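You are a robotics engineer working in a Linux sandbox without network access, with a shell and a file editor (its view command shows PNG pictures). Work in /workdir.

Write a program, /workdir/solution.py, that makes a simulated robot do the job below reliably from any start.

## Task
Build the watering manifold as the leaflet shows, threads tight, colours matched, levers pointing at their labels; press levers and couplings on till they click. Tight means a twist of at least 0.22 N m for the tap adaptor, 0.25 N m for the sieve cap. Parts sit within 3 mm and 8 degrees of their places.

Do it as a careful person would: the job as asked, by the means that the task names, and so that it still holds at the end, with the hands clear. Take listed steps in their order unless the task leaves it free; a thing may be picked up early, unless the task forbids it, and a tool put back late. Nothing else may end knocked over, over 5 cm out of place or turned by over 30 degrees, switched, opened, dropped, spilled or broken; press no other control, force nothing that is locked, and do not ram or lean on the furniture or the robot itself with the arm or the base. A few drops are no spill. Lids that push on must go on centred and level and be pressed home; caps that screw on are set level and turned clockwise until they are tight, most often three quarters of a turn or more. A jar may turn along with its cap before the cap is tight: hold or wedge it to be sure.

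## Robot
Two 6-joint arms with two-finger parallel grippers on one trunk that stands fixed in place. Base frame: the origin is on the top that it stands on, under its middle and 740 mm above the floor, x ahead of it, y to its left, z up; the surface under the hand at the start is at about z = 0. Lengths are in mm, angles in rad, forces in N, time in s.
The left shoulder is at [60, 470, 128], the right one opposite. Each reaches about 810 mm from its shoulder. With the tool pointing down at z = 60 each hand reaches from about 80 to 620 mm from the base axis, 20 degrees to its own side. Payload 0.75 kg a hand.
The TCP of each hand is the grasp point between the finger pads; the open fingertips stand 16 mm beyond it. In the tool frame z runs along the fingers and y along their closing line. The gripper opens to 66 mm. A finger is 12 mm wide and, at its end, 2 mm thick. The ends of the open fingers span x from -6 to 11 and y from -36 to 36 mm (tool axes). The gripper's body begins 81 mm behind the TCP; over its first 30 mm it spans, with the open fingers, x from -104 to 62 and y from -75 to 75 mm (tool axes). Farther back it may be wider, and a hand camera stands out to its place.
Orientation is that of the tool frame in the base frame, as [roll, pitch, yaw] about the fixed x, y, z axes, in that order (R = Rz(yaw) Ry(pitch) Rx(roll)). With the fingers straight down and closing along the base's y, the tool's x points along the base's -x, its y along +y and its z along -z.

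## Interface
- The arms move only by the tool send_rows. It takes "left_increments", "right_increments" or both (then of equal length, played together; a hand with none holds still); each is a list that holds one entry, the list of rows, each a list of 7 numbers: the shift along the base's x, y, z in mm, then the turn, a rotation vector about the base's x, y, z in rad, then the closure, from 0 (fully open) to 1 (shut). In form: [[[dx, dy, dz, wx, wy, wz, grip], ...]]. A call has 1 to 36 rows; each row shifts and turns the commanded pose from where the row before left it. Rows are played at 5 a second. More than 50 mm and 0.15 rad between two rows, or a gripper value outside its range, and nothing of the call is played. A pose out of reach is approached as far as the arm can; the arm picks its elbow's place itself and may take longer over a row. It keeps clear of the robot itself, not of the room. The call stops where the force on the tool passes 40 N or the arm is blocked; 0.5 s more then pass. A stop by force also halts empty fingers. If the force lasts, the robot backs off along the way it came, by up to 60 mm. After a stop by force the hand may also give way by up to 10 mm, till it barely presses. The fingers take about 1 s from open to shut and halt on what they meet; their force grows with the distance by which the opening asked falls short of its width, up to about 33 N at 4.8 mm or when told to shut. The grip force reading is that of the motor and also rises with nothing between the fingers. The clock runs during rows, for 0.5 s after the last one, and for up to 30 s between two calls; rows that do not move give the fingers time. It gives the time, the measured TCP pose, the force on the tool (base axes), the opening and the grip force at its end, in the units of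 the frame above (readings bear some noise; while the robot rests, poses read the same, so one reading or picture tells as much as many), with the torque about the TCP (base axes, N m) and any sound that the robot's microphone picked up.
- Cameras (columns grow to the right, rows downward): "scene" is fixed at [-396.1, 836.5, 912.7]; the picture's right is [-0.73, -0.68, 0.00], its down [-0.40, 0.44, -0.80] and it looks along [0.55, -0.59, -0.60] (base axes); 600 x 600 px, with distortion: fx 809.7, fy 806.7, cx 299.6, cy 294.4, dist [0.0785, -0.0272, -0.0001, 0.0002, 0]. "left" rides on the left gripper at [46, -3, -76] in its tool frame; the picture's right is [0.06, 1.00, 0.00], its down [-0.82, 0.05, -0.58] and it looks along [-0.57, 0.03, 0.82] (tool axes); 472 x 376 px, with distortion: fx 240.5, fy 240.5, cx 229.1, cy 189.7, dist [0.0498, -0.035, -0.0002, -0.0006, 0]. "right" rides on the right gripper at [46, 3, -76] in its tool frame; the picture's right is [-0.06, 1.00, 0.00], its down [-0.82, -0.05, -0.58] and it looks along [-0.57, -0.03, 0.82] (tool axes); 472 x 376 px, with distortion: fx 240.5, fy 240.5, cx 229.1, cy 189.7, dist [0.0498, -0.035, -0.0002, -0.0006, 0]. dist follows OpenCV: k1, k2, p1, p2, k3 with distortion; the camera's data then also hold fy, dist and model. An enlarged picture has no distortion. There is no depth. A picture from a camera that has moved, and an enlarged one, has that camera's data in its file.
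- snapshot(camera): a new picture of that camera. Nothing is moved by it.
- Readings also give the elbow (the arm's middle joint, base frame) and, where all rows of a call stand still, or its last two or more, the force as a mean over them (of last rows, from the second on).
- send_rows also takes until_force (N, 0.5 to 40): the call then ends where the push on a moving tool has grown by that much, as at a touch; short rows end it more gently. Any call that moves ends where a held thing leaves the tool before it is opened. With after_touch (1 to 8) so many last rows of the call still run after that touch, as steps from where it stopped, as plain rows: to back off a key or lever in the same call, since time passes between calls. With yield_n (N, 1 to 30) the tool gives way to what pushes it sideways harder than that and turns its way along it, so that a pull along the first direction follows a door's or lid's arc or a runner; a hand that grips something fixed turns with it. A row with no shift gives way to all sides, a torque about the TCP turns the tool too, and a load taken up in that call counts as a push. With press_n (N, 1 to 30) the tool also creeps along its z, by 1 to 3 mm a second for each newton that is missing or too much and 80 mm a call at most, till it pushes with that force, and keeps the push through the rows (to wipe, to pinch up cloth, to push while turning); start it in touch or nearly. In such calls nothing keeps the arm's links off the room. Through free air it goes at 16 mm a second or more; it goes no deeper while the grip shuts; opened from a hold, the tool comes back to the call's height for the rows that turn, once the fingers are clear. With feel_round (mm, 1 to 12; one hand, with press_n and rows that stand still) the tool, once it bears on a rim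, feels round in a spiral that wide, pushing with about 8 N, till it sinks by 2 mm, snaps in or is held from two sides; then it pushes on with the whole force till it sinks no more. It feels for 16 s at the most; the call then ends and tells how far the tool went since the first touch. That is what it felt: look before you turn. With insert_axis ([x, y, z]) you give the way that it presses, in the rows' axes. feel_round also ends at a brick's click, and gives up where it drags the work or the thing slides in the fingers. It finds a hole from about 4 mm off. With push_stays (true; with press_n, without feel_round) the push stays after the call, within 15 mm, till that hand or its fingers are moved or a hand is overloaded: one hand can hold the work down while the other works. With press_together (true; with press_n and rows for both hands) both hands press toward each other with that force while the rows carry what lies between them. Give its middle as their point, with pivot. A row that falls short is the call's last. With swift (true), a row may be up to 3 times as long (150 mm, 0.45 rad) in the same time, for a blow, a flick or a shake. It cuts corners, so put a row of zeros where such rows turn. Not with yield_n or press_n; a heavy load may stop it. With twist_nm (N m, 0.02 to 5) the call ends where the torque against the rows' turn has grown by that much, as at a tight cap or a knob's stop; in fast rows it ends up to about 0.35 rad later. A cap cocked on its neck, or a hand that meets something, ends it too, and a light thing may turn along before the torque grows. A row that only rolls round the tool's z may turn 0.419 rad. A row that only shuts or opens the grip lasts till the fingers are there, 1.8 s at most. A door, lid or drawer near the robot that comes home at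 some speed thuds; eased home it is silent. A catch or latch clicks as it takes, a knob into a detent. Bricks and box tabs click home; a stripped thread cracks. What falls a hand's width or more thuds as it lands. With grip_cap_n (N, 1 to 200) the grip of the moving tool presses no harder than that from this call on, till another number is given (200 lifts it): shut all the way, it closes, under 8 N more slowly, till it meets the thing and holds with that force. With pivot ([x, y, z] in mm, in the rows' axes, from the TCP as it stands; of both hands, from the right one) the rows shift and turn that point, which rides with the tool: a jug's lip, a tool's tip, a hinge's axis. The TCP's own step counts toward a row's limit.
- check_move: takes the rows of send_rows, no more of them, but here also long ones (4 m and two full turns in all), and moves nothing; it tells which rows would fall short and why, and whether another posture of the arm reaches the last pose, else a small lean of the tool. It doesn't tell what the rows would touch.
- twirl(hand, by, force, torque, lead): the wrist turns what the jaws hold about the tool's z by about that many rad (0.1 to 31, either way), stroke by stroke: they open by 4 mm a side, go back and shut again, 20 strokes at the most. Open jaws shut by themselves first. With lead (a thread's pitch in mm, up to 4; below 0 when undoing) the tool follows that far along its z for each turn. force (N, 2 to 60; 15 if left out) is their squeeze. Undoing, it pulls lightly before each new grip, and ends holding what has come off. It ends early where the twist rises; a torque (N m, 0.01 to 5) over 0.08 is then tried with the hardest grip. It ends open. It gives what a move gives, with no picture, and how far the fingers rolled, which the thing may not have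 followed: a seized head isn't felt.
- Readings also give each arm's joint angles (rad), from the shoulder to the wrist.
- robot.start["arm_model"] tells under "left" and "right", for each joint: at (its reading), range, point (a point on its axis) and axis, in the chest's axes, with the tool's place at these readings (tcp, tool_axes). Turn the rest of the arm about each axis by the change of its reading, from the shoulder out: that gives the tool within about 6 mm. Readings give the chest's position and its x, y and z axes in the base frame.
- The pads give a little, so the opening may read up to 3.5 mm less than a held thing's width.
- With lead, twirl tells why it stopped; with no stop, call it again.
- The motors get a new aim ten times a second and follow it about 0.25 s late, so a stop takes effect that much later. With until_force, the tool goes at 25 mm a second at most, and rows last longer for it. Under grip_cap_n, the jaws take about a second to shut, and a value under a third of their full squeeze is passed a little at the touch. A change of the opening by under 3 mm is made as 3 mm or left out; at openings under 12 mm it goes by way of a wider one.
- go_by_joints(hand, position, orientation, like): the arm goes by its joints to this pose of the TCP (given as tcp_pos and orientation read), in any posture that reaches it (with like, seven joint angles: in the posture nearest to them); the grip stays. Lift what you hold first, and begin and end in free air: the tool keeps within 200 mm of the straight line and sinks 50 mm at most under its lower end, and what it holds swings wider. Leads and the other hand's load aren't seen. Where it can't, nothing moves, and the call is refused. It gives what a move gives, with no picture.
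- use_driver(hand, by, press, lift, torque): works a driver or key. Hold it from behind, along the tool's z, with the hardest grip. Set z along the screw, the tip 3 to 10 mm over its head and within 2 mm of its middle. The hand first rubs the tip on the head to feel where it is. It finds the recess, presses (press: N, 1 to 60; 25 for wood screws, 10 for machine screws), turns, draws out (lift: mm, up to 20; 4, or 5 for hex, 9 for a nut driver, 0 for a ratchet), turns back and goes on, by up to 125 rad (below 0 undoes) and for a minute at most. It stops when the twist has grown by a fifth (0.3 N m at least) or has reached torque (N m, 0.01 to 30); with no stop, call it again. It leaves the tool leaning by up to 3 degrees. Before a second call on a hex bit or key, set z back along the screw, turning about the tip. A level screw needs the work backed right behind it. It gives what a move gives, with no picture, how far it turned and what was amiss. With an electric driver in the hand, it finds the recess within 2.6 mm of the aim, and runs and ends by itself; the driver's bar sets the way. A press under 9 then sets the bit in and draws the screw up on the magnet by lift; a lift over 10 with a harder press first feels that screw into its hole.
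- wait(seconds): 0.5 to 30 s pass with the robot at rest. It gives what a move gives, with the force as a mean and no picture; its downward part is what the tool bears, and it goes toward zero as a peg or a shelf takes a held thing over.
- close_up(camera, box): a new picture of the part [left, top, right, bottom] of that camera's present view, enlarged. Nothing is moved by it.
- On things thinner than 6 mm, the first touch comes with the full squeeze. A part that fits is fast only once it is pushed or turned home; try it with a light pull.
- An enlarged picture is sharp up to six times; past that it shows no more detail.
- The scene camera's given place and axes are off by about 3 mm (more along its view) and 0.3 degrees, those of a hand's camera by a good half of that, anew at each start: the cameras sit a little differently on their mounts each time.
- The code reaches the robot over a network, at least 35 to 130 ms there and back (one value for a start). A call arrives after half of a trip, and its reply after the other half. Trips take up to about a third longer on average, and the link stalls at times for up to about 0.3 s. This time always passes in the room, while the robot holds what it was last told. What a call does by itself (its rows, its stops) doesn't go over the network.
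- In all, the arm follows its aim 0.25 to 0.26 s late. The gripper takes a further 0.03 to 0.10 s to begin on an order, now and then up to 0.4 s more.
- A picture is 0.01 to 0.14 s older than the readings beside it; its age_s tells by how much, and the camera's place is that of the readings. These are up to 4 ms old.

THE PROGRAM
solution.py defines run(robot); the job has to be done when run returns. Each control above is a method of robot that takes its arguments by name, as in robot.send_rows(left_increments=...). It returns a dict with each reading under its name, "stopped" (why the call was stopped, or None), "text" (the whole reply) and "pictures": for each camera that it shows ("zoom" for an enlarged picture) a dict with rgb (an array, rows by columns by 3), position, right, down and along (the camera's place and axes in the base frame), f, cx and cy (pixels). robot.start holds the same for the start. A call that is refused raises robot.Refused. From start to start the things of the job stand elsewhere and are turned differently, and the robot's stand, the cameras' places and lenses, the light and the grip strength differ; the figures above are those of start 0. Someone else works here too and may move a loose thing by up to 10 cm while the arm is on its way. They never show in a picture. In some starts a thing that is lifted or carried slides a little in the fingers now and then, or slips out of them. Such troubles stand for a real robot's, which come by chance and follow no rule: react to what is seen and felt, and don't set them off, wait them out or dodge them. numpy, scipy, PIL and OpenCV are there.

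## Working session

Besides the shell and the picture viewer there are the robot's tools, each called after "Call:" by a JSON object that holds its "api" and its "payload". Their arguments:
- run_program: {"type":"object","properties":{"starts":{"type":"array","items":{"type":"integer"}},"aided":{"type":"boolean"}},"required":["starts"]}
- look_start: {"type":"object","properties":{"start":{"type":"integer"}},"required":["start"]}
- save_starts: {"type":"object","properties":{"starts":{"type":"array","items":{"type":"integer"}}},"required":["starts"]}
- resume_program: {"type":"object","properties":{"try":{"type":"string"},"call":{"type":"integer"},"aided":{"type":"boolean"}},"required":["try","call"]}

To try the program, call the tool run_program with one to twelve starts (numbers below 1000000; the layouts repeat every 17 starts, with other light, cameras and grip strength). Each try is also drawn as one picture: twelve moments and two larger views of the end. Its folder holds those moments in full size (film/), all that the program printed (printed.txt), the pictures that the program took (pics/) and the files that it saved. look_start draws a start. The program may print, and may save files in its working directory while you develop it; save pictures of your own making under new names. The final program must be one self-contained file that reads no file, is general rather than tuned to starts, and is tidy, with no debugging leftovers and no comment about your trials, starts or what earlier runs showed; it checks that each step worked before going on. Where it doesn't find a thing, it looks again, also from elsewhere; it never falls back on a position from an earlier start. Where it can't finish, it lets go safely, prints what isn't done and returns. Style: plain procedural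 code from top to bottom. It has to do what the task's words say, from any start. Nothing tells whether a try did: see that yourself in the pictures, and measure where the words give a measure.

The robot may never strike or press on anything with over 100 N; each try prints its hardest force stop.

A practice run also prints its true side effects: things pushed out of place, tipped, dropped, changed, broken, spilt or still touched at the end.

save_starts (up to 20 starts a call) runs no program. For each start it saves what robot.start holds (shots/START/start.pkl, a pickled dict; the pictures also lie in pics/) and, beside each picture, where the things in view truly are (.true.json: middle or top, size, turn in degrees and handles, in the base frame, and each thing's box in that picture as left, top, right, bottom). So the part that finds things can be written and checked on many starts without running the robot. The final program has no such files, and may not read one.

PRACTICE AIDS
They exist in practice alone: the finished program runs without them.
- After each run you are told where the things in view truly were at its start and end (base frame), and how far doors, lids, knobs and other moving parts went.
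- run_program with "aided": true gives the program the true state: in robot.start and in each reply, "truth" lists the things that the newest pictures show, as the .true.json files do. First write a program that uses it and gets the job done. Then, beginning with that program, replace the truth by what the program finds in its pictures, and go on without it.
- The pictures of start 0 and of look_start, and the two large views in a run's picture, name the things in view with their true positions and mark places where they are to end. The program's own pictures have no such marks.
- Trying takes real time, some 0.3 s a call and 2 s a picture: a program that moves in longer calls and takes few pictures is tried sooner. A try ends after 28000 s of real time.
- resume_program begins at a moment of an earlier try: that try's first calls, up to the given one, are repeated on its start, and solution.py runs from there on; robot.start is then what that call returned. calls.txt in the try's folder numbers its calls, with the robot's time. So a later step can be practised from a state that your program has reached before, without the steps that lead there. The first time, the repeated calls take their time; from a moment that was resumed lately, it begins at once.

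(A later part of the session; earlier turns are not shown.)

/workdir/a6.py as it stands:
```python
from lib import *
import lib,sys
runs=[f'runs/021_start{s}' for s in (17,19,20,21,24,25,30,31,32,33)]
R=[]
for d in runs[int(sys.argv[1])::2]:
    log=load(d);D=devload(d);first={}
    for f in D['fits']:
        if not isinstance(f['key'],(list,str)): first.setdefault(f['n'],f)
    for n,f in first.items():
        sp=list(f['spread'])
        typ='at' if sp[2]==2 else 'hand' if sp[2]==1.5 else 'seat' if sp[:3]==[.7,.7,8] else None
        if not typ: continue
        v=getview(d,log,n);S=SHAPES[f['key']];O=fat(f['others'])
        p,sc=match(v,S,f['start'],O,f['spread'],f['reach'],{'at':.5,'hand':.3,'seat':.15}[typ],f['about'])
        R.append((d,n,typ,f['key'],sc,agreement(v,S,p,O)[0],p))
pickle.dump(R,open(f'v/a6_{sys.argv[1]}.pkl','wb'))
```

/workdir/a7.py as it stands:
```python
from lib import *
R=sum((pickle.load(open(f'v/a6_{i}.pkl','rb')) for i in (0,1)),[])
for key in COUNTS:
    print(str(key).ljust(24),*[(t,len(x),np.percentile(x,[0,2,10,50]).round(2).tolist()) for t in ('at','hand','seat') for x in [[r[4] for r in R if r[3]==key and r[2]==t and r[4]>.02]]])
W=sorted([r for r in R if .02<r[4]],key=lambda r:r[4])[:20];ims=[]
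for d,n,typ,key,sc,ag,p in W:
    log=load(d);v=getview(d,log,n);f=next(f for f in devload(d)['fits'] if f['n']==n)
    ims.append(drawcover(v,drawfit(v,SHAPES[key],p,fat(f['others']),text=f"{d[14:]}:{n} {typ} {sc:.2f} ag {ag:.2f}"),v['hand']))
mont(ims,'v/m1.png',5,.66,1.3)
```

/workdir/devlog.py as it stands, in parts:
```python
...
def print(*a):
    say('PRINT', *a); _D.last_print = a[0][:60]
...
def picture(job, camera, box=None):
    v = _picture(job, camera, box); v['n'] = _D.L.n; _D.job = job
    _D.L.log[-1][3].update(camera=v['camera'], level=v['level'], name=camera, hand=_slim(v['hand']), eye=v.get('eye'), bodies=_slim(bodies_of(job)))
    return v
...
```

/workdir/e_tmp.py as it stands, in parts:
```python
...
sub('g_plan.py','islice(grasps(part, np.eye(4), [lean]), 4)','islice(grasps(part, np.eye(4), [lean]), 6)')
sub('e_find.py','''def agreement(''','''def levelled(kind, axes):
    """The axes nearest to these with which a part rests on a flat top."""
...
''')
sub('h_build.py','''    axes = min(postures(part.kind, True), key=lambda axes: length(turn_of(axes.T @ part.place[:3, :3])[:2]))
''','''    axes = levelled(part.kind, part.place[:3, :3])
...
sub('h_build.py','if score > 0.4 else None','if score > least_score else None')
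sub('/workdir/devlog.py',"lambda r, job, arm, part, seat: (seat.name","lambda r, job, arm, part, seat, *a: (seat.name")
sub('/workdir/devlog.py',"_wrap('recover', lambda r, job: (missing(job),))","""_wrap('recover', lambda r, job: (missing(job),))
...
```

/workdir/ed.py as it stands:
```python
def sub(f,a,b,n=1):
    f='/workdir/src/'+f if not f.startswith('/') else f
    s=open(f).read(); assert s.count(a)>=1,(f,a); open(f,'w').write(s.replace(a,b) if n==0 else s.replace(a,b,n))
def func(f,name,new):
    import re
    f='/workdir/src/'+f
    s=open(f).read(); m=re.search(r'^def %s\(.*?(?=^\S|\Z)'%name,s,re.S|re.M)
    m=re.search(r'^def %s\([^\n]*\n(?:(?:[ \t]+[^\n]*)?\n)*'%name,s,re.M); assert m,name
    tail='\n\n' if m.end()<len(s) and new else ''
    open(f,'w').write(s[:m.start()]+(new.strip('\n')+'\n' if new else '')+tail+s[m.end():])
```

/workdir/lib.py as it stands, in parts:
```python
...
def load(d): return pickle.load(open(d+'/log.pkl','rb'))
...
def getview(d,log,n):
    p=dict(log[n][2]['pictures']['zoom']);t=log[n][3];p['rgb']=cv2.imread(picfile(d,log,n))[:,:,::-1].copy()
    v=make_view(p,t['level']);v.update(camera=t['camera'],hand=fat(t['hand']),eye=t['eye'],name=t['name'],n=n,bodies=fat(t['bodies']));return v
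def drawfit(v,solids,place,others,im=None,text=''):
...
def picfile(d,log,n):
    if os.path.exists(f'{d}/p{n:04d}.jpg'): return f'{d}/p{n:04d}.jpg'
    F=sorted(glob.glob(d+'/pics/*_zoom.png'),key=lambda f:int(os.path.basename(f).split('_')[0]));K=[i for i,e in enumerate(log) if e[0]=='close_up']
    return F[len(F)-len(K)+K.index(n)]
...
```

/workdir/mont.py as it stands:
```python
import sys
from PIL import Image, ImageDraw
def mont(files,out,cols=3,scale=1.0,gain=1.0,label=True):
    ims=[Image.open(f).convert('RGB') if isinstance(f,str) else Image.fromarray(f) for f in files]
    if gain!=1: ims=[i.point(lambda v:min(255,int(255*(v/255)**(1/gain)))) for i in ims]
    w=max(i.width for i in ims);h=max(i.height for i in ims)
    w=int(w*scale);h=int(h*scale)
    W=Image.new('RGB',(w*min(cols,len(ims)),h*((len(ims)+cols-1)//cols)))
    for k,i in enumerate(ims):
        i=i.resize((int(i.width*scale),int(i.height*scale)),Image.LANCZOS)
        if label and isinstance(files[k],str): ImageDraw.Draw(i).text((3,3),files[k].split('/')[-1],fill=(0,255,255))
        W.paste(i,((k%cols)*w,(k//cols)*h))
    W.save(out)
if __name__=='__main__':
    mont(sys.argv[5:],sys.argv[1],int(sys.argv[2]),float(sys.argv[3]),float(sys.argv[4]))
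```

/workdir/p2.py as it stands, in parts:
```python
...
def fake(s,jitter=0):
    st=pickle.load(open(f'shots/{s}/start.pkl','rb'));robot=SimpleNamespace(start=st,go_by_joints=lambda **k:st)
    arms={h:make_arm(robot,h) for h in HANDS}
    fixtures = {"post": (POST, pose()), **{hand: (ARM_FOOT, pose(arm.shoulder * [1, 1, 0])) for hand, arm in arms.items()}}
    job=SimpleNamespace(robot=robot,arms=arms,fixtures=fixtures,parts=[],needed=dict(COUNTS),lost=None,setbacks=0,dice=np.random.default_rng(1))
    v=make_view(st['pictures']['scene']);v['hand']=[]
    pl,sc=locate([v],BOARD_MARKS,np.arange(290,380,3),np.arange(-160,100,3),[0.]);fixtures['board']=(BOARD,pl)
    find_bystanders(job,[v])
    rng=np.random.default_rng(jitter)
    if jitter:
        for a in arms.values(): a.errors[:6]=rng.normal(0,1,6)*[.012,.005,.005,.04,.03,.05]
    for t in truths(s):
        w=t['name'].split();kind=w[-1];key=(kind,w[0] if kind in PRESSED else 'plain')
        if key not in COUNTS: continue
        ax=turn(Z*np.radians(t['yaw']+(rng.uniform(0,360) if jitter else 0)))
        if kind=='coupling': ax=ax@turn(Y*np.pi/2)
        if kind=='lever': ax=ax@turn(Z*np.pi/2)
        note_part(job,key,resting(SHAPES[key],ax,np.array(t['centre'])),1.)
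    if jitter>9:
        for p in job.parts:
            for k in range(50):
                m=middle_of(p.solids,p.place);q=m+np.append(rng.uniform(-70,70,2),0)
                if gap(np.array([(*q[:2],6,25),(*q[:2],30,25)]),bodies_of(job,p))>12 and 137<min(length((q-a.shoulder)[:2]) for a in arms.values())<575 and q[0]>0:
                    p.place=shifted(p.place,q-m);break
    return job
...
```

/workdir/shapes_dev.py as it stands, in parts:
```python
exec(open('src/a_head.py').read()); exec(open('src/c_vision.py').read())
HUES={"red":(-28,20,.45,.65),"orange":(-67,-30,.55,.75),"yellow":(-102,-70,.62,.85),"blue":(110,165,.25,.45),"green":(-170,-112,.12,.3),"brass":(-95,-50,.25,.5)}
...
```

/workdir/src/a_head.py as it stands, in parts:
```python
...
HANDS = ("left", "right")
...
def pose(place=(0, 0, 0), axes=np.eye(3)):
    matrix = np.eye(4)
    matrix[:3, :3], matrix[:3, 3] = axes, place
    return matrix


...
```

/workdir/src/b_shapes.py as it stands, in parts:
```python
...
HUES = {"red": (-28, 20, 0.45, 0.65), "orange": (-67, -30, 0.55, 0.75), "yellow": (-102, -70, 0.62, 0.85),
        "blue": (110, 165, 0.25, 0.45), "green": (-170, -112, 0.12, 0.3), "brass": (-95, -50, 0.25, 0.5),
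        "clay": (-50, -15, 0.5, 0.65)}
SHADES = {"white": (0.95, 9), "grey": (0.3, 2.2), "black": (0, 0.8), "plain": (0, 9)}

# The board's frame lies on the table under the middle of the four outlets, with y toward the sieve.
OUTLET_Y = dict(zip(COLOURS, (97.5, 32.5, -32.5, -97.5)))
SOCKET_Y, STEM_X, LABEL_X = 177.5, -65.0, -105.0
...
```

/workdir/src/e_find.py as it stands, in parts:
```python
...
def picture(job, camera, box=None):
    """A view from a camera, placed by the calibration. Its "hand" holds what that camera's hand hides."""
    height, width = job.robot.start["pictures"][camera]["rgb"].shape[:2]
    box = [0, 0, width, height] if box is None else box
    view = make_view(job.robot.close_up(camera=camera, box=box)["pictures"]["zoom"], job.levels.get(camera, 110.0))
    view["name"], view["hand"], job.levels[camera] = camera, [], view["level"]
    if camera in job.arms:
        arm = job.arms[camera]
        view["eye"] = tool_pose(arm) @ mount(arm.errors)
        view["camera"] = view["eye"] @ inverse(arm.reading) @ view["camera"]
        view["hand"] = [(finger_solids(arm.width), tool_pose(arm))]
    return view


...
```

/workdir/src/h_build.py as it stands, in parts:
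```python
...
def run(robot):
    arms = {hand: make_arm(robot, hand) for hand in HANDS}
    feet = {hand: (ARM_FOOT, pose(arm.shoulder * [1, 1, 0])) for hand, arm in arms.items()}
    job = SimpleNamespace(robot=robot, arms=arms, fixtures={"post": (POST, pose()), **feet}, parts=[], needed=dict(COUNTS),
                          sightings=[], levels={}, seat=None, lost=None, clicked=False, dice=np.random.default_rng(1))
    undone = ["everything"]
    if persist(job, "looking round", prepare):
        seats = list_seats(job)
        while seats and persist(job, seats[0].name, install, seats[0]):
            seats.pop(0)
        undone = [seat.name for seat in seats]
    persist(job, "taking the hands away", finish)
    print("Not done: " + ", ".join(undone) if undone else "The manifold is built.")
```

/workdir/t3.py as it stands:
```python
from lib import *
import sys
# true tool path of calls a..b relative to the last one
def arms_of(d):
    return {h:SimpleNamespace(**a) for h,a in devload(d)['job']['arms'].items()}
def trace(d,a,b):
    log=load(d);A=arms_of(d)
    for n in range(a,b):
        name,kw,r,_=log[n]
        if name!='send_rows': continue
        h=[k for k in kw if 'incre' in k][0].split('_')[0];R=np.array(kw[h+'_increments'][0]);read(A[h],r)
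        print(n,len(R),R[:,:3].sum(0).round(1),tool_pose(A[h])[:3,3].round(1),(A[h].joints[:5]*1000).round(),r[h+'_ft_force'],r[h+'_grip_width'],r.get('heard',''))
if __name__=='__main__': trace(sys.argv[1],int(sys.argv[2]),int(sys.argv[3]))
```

View /workdir/v/m1.png

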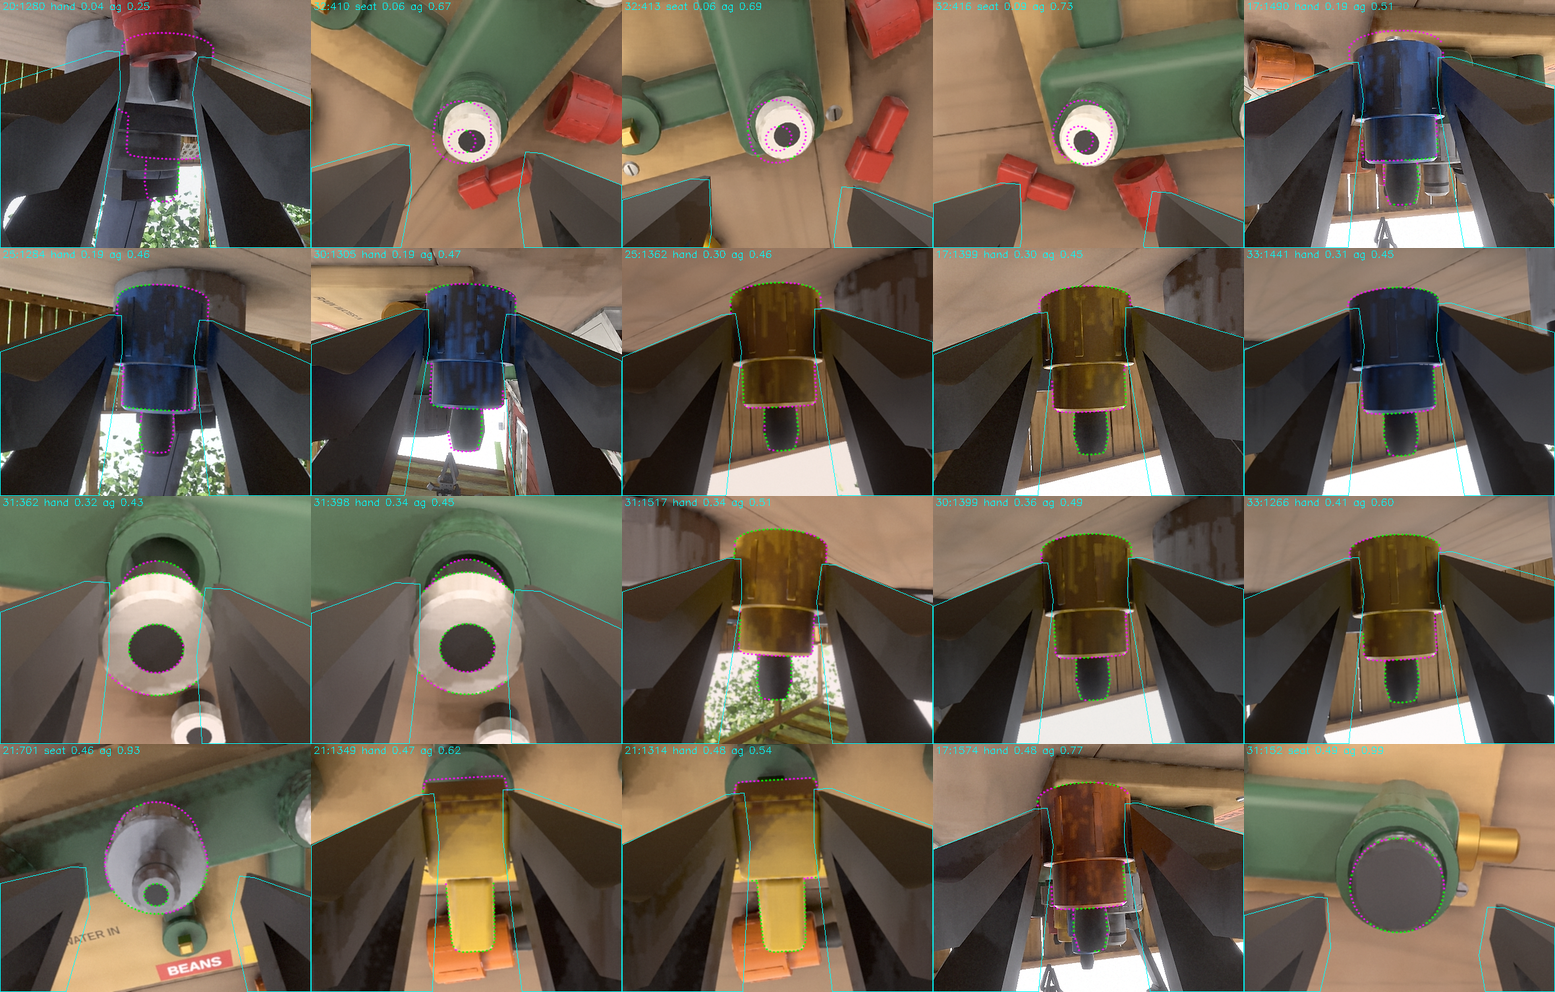

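```bash
cd /workdir && cat ed.py; awk -F'[][ ]' '$2>=385 && $2<=440' runs/021_start32/say.txt | cut -c1-200; cat > a8.py <<'EOF'
from lib import *
d='runs/021_start31';log=load(d)
for n in (358,360,362,398):
  if log[n][0]=='close_up':
    v=getview(d,log,n);print(n,v['level'],[ (v['rgb'][y,x],v['warm'][y,x].round(2),v['cool'][y,x].round(2),v['light'][y,x].round(2)) for y,x in ((160,236),(290,236))])
for s in (17,19,20,21,24,25,30,31,32,33):
    log=load(f'runs/021_start{s}')
    print(s,*[(h,np.percentile([e[3]['level'] for e in log[1:] if e[3].get('name')==h],[0,5,25,50,75,95,100]).round().tolist()) for h in HANDS])
EOF
OMP_NUM_THREADS=1 python3 a8.py; grep -h sight_seat\  runs/021_start*/say.txt | awk '{print $NF}' | sort -n | awk '{a[NR]=$1} END{for(i=1;i<=20;i++) printf "%s ",a[i]; print "...",a[int(NR/10)],a[int(NR/2)],NR}'; grep sight_seat\  runs/021_start*/say.txt | python3 -c "
import sys,re,numpy as np
R={}
for l in sys.stdin:
    v=np.array(l.split('[')[2].split(']')[0].split(),float);R.setdefault(l.split('/')[1],[]).append(v)
for k,v in R.items(): v=np.array(v);print(k,v.mean(0).round(1),v.std(0).round(1),abs(v).max(0))
"
```

```text
def sub(f,a,b,n=1):
    f='/workdir/src/'+f if not f.startswith('/') else f
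    s=open(f).read(); assert s.count(a)>=1,(f,a); open(f,'w').write(s.replace(a,b) if n==0 else s.replace(a,b,n))
def func(f,name,new):
    import re
    f='/workdir/src/'+f
    s=open(f).read(); m=re.search(r'^def %s\(.*?(?=^\S|\Z)'%name,s,re.S|re.M)
    m=re.search(r'^def %s\([^\n]*\n(?:(?:[ \t]+[^\n]*)?\n)*'%name,s,re.M); assert m,name
    tail='\n\n' if m.end()<len(s) and new else ''
    open(f,'w').write(s[:m.start()]+(new.strip('\n')+'\n' if new else '')+tail+s[m.end():])
[385 464s] pick left [422.88 146.79  -0.08] w 19.4 q [-0.83  0.46  1.62  0.25  0.86 -0.96]
[387 466s] look_in_hand   True [ 3.67  0.68 31.06] [-0.24 -0.   -0.97] 0.65
[389 469s] look_in_hand   True [ 2.83  1.43 31.44] [-0.24 -0.01 -0.97] 0.93
[391 470s] look_in_hand   True [ 3.72  1.12 31.52] [-0.24 -0.   -0.97] 0.84
[392 470s] sight_seat   [0. 0. 0.] 0.11
[405 484s] sink   h -0.6 [  3.45 -97.06  53.61] off [3.44 0.68] 11.2
[409 487s] sight_seat   [0. 0. 0.] 0.4
[410 487s] sight_seated valve of the orange outlet None 0.07
[412 490s] sight_seat   [0. 0. 0.] 0.45
[413 490s] sight_seated valve of the orange outlet None 0.07
[415 494s] sight_seat   [0. 0. 0.] 0.4
[416 494s] sight_seated valve of the orange outlet None 0.1
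[416 494s] PRINT valve of the orange outlet: the valve is not seen on its seat
[420 501s] sight_seat   [-0.76  0.2  -0.16] 0.68
[421 501s] sight_seated valve of the orange outlet [-0.22  0.39 -1.05] [ 0.  0. -0.] 1.0
[421 501s] recover []
[421 501s] choose ===== valve of the orange outlet [306.47 -88.14  53.15] {'left': [-0.25, 0.25], 'right': [0.0, -0.25, 0.25]}
[428 512s] pick right [305.31 -88.29  52.94] w 19.4 q [ 1.03  0.39  1.51 -0.08  1.22  2.32]
[435 519s] comes_off True -3.2
[437 520s] look_in_hand   True [ 0.91  0.61 30.56] [-0.01 -0.   -1.  ] 0.89
[439 523s] look_in_hand   True [-0.56  0.16 30.3 ] [-0.01 -0.   -1.  ] 0.84
358 116.12114715576172 [(array([194., 179., 174.], dtype=float32), np.float32(0.02), np.float32(-0.03), np.float32(1.61)), (array([188., 170., 164.], dtype=float32), np.float32(0.03), np.float32(-0.03), np.float32(1.52))]
360 100.73773193359375 [(array([232., 206., 189.], dtype=float32), np.float32(0.1), np.float32(-0.12), np.float32(2.11)), (array([176., 155., 140.], dtype=float32), np.float32(0.1), np.float32(-0.13), np.float32(1.61))]
362 72.26884460449219 [(array([227., 202., 182.], dtype=float32), np.float32(0.15), np.float32(-0.17), np.float32(2.87)), (array([160., 137., 121.], dtype=float32), np.float32(0.18), np.float32(-0.19), np.float32(1.99))]
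398 73.74125671386719 [(array([227., 203., 185.], dtype=float32), np.float32(0.14), np.float32(-0.16), np.float32(2.85)), (array([180., 159., 146.], dtype=float32), np.float32(0.15), np.float32(-0.15), np.float32(2.26))]
17 ('left', [73.0, 77.0, 92.0, 99.0, 104.0, 112.0, 121.0]) ('right', [82.0, 87.0, 96.0, 110.0, 121.0, 129.0, 143.0])
19 ('left', [47.0, 47.0, 91.0, 101.0, 108.0, 118.0, 124.0]) ('right', [66.0, 74.0, 89.0, 98.0, 106.0, 114.0, 124.0])
20 ('left', [67.0, 80.0, 90.0, 98.0, 105.0, 114.0, 119.0]) ('right', [77.0, 86.0, 96.0, 105.0, 111.0, 121.0, 137.0])
21 ('left', [78.0, 83.0, 101.0, 114.0, 121.0, 131.0, 140.0]) ('right', [54.0, 63.0, 98.0, 122.0, 131.0, 140.0, 160.0])
24 ('left', [78.0, 91.0, 105.0, 111.0, 118.0, 128.0, 133.0]) ('right', [70.0, 75.0, 99.0, 107.0, 113.0, 119.0, 122.0])
25 ('left', [72.0, 82.0, 98.0, 106.0, 113.0, 119.0, 133.0]) ('right', [67.0, 80.0, 91.0, 98.0, 107.0, 114.0, 125.0])
30 ('left', [77.0, 93.0, 104.0, 114.0, 124.0, 138.0, 152.0]) ('right', [73.0, 86.0, 95.0, 102.0, 112.0, 120.0, 127.0])
31 ('left', [62.0, 92.0, 111.0, 122.0, 132.0, 148.0, 155.0]) ('right', [72.0, 88.0, 117.0, 124.0, 133.0, 140.0, 151.0])
32 ('left', [61.0, 86.0, 102.0, 110.0, 121.0, 133.0, 145.0]) ('right', [68.0, 87.0, 99.0, 107.0, 110.0, 119.0, 128.0])
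33 ('left', [81.0, 95.0, 112.0, 118.0, 124.0, 134.0, 142.0]) ('right', [81.0, 93.0, 98.0, 106.0, 113.0, 124.0, 133.0])
0.11 0.39 0.39 0.4 0.4 0.42 0.43 0.44 0.45 0.45 0.45 0.45 0.46 0.46 0.46 0.46 0.46 0.46 0.47 0.47 ... 0.54 0.76 400
021_start17 [ 0.2 -0.2  0.1] [0.5 0.4 0.3] [1.29 1.07 0.8 ]
021_start19 [ 0.2 -0.1  0. ] [0.5 0.4 0.3] [1.31 1.19 0.84]
021_start20 [ 0.1 -0.2  0.2] [0.4 0.3 0.3] [1.28 0.9  0.56]
021_start21 [ 0.1 -0.3  0.1] [0.3 0.4 0.3] [0.99 1.35 0.79]
021_start24 [0.7 0.6 0.1] [0.5 0.3 0.6] [1.78 1.29 1.15]
021_start25 [ 0.   0.2 -0. ] [0.3 0.3 0.4] [0.92 0.68 1.04]
021_start30 [0.2 0.1 0.2] [0.3 0.3 0.3] [1.02 0.54 0.8 ]
021_start31 [-0.4 -0.2  0.1] [0.4 0.2 0.3] [1.14 0.64 1.04]
021_start32 [ 0.1  0.1 -0.1] [0.8 0.8 0.4] [2.3  1.41 1.04]
021_start33 [0.1 0.4 0.2] [0.5 0.5 0.4] [1.11 0.98 0.76]
```

```bash
cd /workdir && python3 - <<'EOF'
from ed import *
sub('b_shapes.py','"blue": (110, 165, 0.25, 0.45)','"blue": (85, 170, 0.05, 0.27)')
func('c_vision.py','make_view','''
def make_view(picture, lighting, wide):
    """A picture without distortion, with the camera's pose and the colour measures of its pixels.

    lighting gathers how bright and of what tint the wood of the table looks in this camera's wide views.
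    """
    rgb = picture["rgb"].astype(np.float32)
    logs = np.log(cv2.GaussianBlur(rgb, (0, 0), 1.0) + 4)
    warm, cool = logs[..., 0] - logs[..., 1], logs[..., 2] - logs[..., 1]
    light = np.exp(logs).mean(2)
    wood = (warm > 0.13) & (warm < 0.36) & (cool > -0.33) & (cool < -0.13) & (light > 45)
    shown = [[float(np.median(measure[wood])) for measure in (light, warm, cool)]] if wood.mean() > 0.12 else []
    lighting += shown * wide
    level, *tint = np.median(lighting or [WOOD], axis=0).tolist()
    level = min(max(shown[0][0], 0.8 * level), 1.2 * level) if shown else level
    excess = np.clip(np.subtract(tint, WOOD[1:]), -0.07, 0.07).astype(np.float32)
    axes = np.array([picture["right"], picture["down"], picture["along"]]).T
    return {"rgb": rgb, "light": light / level, "warm": warm - excess[0], "cool": cool - excess[1], "maps": {},
            "camera": pose(picture["position"], Rotation.from_matrix(axes).as_matrix()),
            "f": picture["f"], "centre": np.array([picture["cx"], picture["cy"]]),
            "size": np.array(rgb.shape[1::-1])}
''')
sub('b_shapes.py','''"plain": (0, 9)}
''','''"plain": (0, 9)}
# The table's usual brightness, and the logarithms of its red and its blue against its green.
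WOOD = (110.0, 0.23, -0.24)
''')
sub('e_find.py','''    box = [0, 0, width, height] if box is None else box
    view = make_view(job.robot.close_up(camera=camera, box=box)["pictures"]["zoom"], job.levels.get(camera, 110.0))
    view["name"], view["hand"], job.levels[camera] = camera, [], view["level"]
''','''    reply = job.robot.close_up(camera=camera, box=box or [0, 0, width, height])
    view = make_view(reply["pictures"]["zoom"], job.lighting.setdefault(camera, []), box is None)
    view["hand"] = []
''')
sub('h_build.py','levels={}','lighting={}')
sub('/workdir/devlog.py',"level=v['level'], ","lighting=np.median(job.lighting[camera] or [WOOD], axis=0).tolist(), ")
sub('/workdir/p2.py',"make_view(st['pictures']['scene'])","make_view(st['pictures']['scene'],[],True)")
sub('/workdir/lib.py',"v=make_view(p,t['level']);","v=make_view(p,[t['lighting']] if 'lighting' in t else lighting_of(d,log,t['name']),False);")
open('/workdir/lib.py','a').write('''
_LT={}
def lighting_of(d,log,name):
    if (d,name) not in _LT:
        L=[]
        for n,e in enumerate(log[:200]):
            if e[0]=='close_up' and e[1]['camera']==name and e[1]['box'][:2]==[0,0] and e[1]['box'][2]>470:
                p=dict(e[2]['pictures']['zoom']);p['rgb']=cv2.imread(picfile(d,log,n))[:,:,::-1].copy();make_view(p,L,True)
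        _LT[d,name]=L
    return _LT[d,name]
''')
EOF
grep -n '"name"\]\|"level"' src/*.py; export OMP_NUM_THREADS=1; time (python3 a6.py 0 & python3 a6.py 1; wait); python3 a7.py
```

```text
('sieve', 'plain')       ('at', 21, [0.65, 0.66, 0.75, 0.86]) ('hand', 30, [0.61, 0.64, 0.69, 0.8]) ('seat', 11, [0.46, 0.48, 0.54, 0.71])
('cap', 'plain')         ('at', 23, [0.72, 0.73, 0.77, 0.84]) ('hand', 32, [0.69, 0.7, 0.76, 0.82]) ('seat', 10, [0.62, 0.62, 0.65, 0.67])
('valve', 'plain')       ('at', 102, [0.69, 0.84, 0.88, 0.95]) ('hand', 148, [0.58, 0.67, 0.76, 0.86]) ('seat', 44, [0.06, 0.06, 0.88, 0.99])
('adaptor', 'plain')     ('at', 117, [0.71, 0.76, 0.8, 0.88]) ('hand', 153, [0.62, 0.69, 0.79, 0.9]) ('seat', 38, [0.49, 0.51, 0.58, 0.75])
('lever', 'red')         ('at', 28, [0.82, 0.86, 0.93, 0.96]) ('hand', 48, [0.51, 0.58, 0.64, 0.84]) ('seat', 9, [0.65, 0.66, 0.7, 0.77])
('lever', 'yellow')      ('at', 22, [0.8, 0.83, 0.91, 0.96]) ('hand', 42, [0.5, 0.52, 0.58, 0.91]) ('seat', 9, [0.76, 0.76, 0.77, 0.95])
('lever', 'blue')        ('at', 24, [0.76, 0.83, 0.93, 0.98]) ('hand', 52, [0.53, 0.7, 0.75, 0.91]) ('seat', 9, [0.87, 0.87, 0.88, 0.96])
('lever', 'orange')      ('at', 18, [0.77, 0.79, 0.91, 0.98]) ('hand', 31, [0.69, 0.75, 0.88, 0.96]) ('seat', 9, [0.91, 0.91, 0.92, 0.97])
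('coupling', 'red')      ('at', 42, [0.69, 0.71, 0.76, 0.86]) ('hand', 50, [0.06, 0.62, 0.69, 0.82]) ('seat', 8, [0.85, 0.85, 0.85, 0.87])
('coupling', 'yellow')   ('at', 50, [0.63, 0.65, 0.69, 0.81]) ('hand', 58, [0.3, 0.34, 0.6, 0.74]) ('seat', 9, [0.8, 0.8, 0.8, 0.81])
('coupling', 'blue')     ('at', 54, [0.55, 0.55, 0.63, 0.78]) ('hand', 55, [0.36, 0.55, 0.75, 0.83]) ('seat', 9, [0.89, 0.89, 0.9, 0.92])
('coupling', 'orange')   ('at', 44, [0.67, 0.69, 0.74, 0.85]) ('hand', 55, [0.44, 0.53, 0.66, 0.76]) ('seat', 9, [0.84, 0.84, 0.85, 0.87])
real	1m2.058s
user	1m48.613s
sys	0m1.443s
```

View /workdir/v/m1.png

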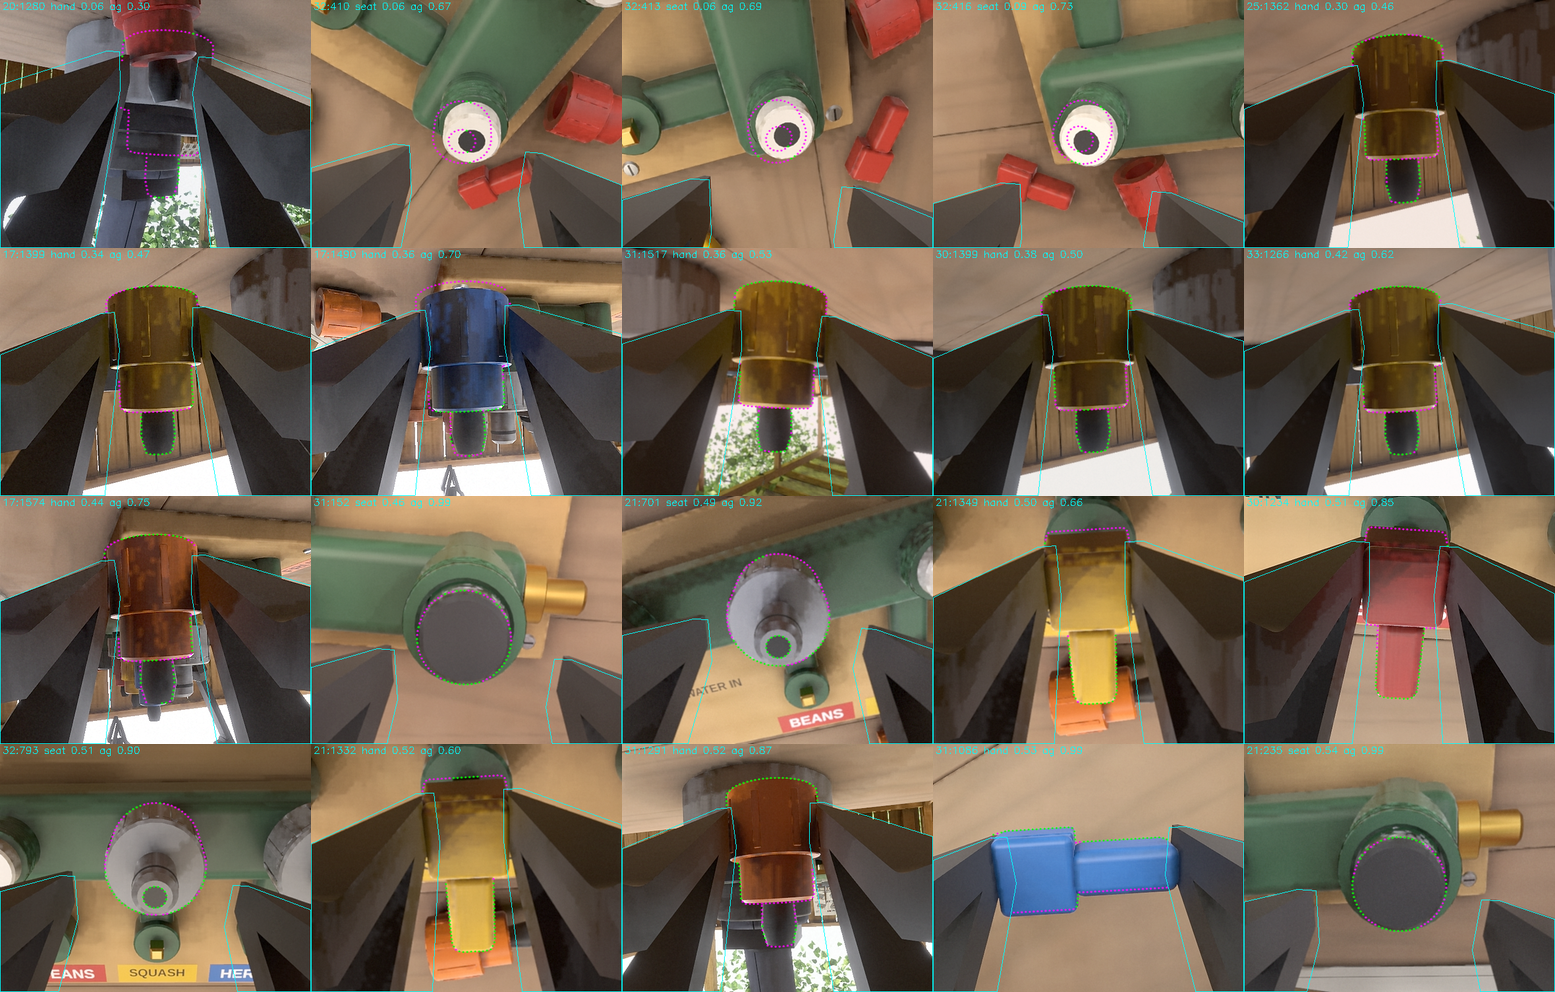

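```bash
cd /workdir && awk -F'[][ ]' '$2>=1240 && $2<=1325' runs/021_start20/say.txt | cut -c1-200; echo; awk -F'[][ ]' '$2>=1550 && $2<=1620' runs/021_start32/say.txt | cut -c1-200;  export OMP_NUM_THREADS=1; python3 t3.py runs/021_start20 1252 1262;  python3 t3.py runs/021_start20 1274 1283; python3 t3.py runs/021_start32 1565 1576
```

```text
[1240 1708s] look_in_hand   True [-14.41  -0.33   9.77] [1.   0.   0.01] 0.96
[1244 1713s] sink   h 0.1 [-176.85  124.67   15.17] off [-0.11  0.68] 7.9
[1247 1718s] put_down [134.9  -19.92  15.1 ]
[1247 1718s] plan_move left [125.  50.   0.] tips 0 q [-1.06  0.35  2.18 -1.4   0.84  2.35]
[1256 1737s] pick left [132.59 -18.65  15.72] w 28.3 q [-1.18  0.43  1.85 -0.89  0.75 -1.41]
[1258 1739s] look_in_hand   False [11.06  0.   17.66] [-0.79  0.   -0.61] 0.19
[1259 1740s]    !! stopped in row 1 (left hand): the held thing left the tool; the commanded pose is now the measured one
[1259 1740s] PRINT coupling of the red outlet: the left arm stopped: stopped in row 1 (left hand): the held thing left the tool; the commanded pose is now the measured one
[1267 1754s] note_part ('coupling', 'red') [118.44   8.93  16.29] up [-1.  0.  0.] 0.93
[1267 1754s] recover []
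[1267 1754s] choose ===== coupling of the red outlet [105.23 -12.29  16.23] {'left': [-0.25, 0.25], 'right': [0.0, -0.25, 0.25]}
[1267 1754s] plan_move left [100.  50.   0.] tips 0 q [-1.08  0.42  2.04 -1.16  1.02  2.32]
[1276 1770s] pick left [105.51 -13.64  15.7 ] w 28.9 q [-1.26  0.36  1.96 -0.95  0.62 -1.47]
[1278 1772s] look_in_hand   True [ 9.9   1.2  17.85] [-0.79 -0.   -0.61] 0.97
[1280 1780s] look_in_hand   False [ 9.9   1.2  17.85] [-0.79 -0.   -0.61] 0.13
[1281 1781s]    !! stopped in row 1 (left hand): the held thing left the tool; the commanded pose is now the measured one
[1281 1781s] PRINT coupling of the red outlet: the left arm stopped: stopped in row 1 (left hand): the held thing left the tool; the commanded pose is now the measured one
[1288 1790s] note_part ('coupling', 'red') [99.75 50.52 24.85] up [-0.    0.01  1.  ] 0.96
[1288 1790s] recover []
[1288 1790s] choose ===== coupling of the red outlet [99.72 50.67 -0.15] {'left': [-0.25, 0.25], 'right': [0.0, -0.25, 0.25]}
[1299 1806s] pick left [99.3  51.1   0.23] w 28.9 q [-1.37  0.34  1.84 -0.27  0.93 -1.68]
[1301 1808s] look_in_hand   True [-4.12  0.7  22.6 ] [ 0.24  0.   -0.97] 0.73
[1303 1811s] look_in_hand   True [-4.54  0.08 22.2 ] [ 0.25 -0.   -0.97] 0.71
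[1305 1813s] look_in_hand   True [-4.41  0.53 22.32] [ 0.24  0.   -0.97] 0.76
[1306 1813s] sight_seat   [0.01 0.15 0.47] 0.69
[1321 1830s] sink   h 1.0 [ 0.26 97.18 82.49] off [ 0.15 -0.23] 8.2

[1551 1816s] look_in_hand   True [ 8.95 -0.76 23.67] [-0.79 -0.   -0.61] 0.64
[1556 1821s] sink   h 1.9 [-206.13   42.85    1.96] off [0.39 1.37] 8.4
[1559 1825s] put_down [100.  50.   0.]
[1570 1840s] pick right [101.38  50.36   1.9 ] w 28.7 q [1.43 0.72 1.16 0.17 1.29 1.34]
[1572 1841s] look_in_hand   True [-2.76  0.47 21.8 ] [ 0.23 -0.01 -0.97] 0.81
[1573 1843s]    !! stopped in row 6 (right hand): the held thing left the tool; the commanded pose is now the measured one
[1573 1843s] PRINT coupling of the yellow outlet: the right arm stopped: stopped in row 6 (right hand): the held thing left the tool; the commanded pose is now the measured one
[1581 1856s] note_part ('coupling', 'yellow') [93.32  1.43 12.89] up [-1. -0. -0.] 0.83
[1581 1856s] recover []
[1581 1856s] choose ===== coupling of the yellow outlet [103.93  24.07  12.91] {'left': [0.0, -0.25, 0.25], 'right': [-0.25, 0.25]}
[1581 1856s] plan_move left [147.64  64.39  15.1 ] tips 1 q [-1.4   0.6   1.44  0.01  1.46 -1.  ]
[1588 1866s] pick left [99.94 24.01 11.46] w 28.4 q [-1.35  0.48  1.66 -0.42  0.97 -2.36]
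[1590 1867s] look_in_hand   True [-10.96   0.2    0.2 ] [ 0.92 -0.01  0.39] 0.85
[1592 1872s] look_in_hand   True [-11.45   1.1    0.32] [ 0.92 -0.01  0.39] 0.98
[1596 1876s] sink   h 0.6 [-159.62   57.11   15.58] off [-0.73  1.55] 11.3
[1599 1880s] put_down [147.64  64.39  15.1 ]
[1599 1880s] plan_move left [125.  75.   0.] tips 0 q [-1.74  0.21  2.44  1.95  0.59 -2.58]
[1606 1893s] pick left [149.31  69.54  15.1 ] w 28.4 q [-1.66  0.18  2.31  1.41  0.46  0.63]
[1608 1894s] look_in_hand   True [11.25  0.82 20.01] [-0.79  0.   -0.61] 0.91
[1610 1900s] look_in_hand   True [10.71  0.8  20.  ] [-0.79  0.   -0.61] 0.77
[1615 1906s] sink   h -0.1 [-180.4    64.63    0.01] off [ 0.86 -1.47] 9.8
[1618 1909s] put_down [125.  75.   0.]
1252 4 [-16.1 -21.3 -31.3] [154.5  12.4  47.7] [-1141.   349.  1881.  -850.   802.] [-1.9, 3.8, 1.5] 41.6 
1254 3 [ -8.  -12.  -17.4] [147.4   0.4  29.3] [-1169.   408.  1858.  -881.   763.] [-1.6, 4.6, 1.1] 41.6 
1255 2 [-2.9 -4.2 -6.3] [145.   -3.5  22.9] [-1179.   428.  1850.  -892.   750.] [-1.6, 3.4, 1.3] 41.6 
1256 1 [ 0. -0.  0.] [145.1  -4.9  23.4] [-1181.   428.  1848.  -891.   745.] [-1.7, 4.7, 2.1] 28.3 
1257 3 [ 1.9 -2.2 39.8] [145.4  -5.8  51. ] [-1181.   374.  1825.  -829.   792.] [0.1, -0.4, -2.8] 29.4 
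1259 31 [-19.6  64.7  -9.3] [145.8  -5.9  54.5] [-1181.   368.  1820.  -819.   800.] [0.6, 0.2, 0.6] 0.0 
1260 1 [ 0. -0. -0.] [145.3  -5.6  54.6] [-1180.   369.  1818.  -818.   805.] [-1.5, 1.8, 1.0] 41.4 
1261 3 [-0.1  0.1 -0. ] [145.2  -5.6  54.7] [-1180.   368.  1819.  -820.   804.] [0.5, 0.7, 0.5] 41.4 
1274 2 [-2.7 -4.2 -6.3] [115.2   2.6  23.7] [-1261.   363.  1961.  -957.   617.] [-1.0, 4.1, 1.4] 41.4 
1275 2 [ 1.3  0.6 -0.2] [115.7   2.4  23.6] [-1260.   363.  1960.  -955.   615.] [-1.0, 4.8, 0.3] 41.4 
1276 1 [-0.  0.  0.] [116.3   2.1  23.7] [-1261.   364.  1956.  -945.   616.] [-1.9, 3.8, 1.0] 28.9 
1277 3 [ 1.4 -1.6 40.4] [116.1   1.5  52.7] [-1261.   303.  1934.  -857.   665.] [-0.3, -1.1, -3.1] 28.9 
1279 34 [-12.2  60.5 -13.3] [105.7  55.5  54.9] [-1090.   330.  2026. -1090.  1051.] [0.2, -0.9, 2.9] 28.9 
1281 3 [  0.3  -0.6 -29.8] [108.9  55.   55. ] [-1082.   332.  2025. -1097.  1051.] [1.8, 0.2, 1.0] 0.0 
1282 1 [0. 0. 0.] [109.2  55.1  55. ] [-1081.   331.  2026. -1097.  1050.] [-0.4, -0.3, -0.3] 42.4 
1565 2 [-2.3  1.6 -7.8] [102.8  49.1  22.4] [1429.  726. 1158.  175. 1292.] [0.3, 0.4, 2.0] 42.3 
1566 2 [ 1.5  2.2 10.5] [103.1  49.9  21.7] [1429.  725. 1162.  175. 1282.] [1.1, 4.7, -0.2] 42.3 
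1567 2 [0.8 2.3 5. ] [103.5  50.4  21.7] [1429.  726. 1160.  173. 1282.] [0.8, 5.7, -1.8] 42.3 
1568 2 [ 0.2 -0.1  2.6] [103.6  50.4  22.6] [1428.  724. 1161.  174. 1282.] [1.0, 3.4, -2.3] 42.3 
1569 2 [ 0.1 -0.1  1.7] [103.4  49.5  23.9] [1429.  722. 1160.  173. 1288.] [0.4, 2.1, -2.6] 42.3 
1570 1 [-0. -0. -0.] [103.7  49.2  24.2] [1429.  720. 1161.  171. 1289.] [0.2, 3.5, 0.2] 28.7 
1571 3 [ 0.5 -2.  30.7] [103.8  48.   53. ] [1428.  685. 1126.  167. 1358.] [-0.7, -0.9, -2.9] 28.7 
1573 12 [205.2 -13.   97.3] [177.9  51.5 133. ] [1298.  653.  911.  147. 1537.] [-1.3, -2.0, -0.8] 0.0 
1574 1 [ 0.  0. -0.] [177.9  51.5 132.9] [1298.  653.  911.  147. 1537.] [-0.8, -1.5, -0.6] 41.8 
1575 19 [ 133.8 -535.3  146.2] [ 308.3 -468.9  283.6] [  38. -363. 1742.  -79. 1717.] [3.0, 0.4, 1.8] 41.8 
```

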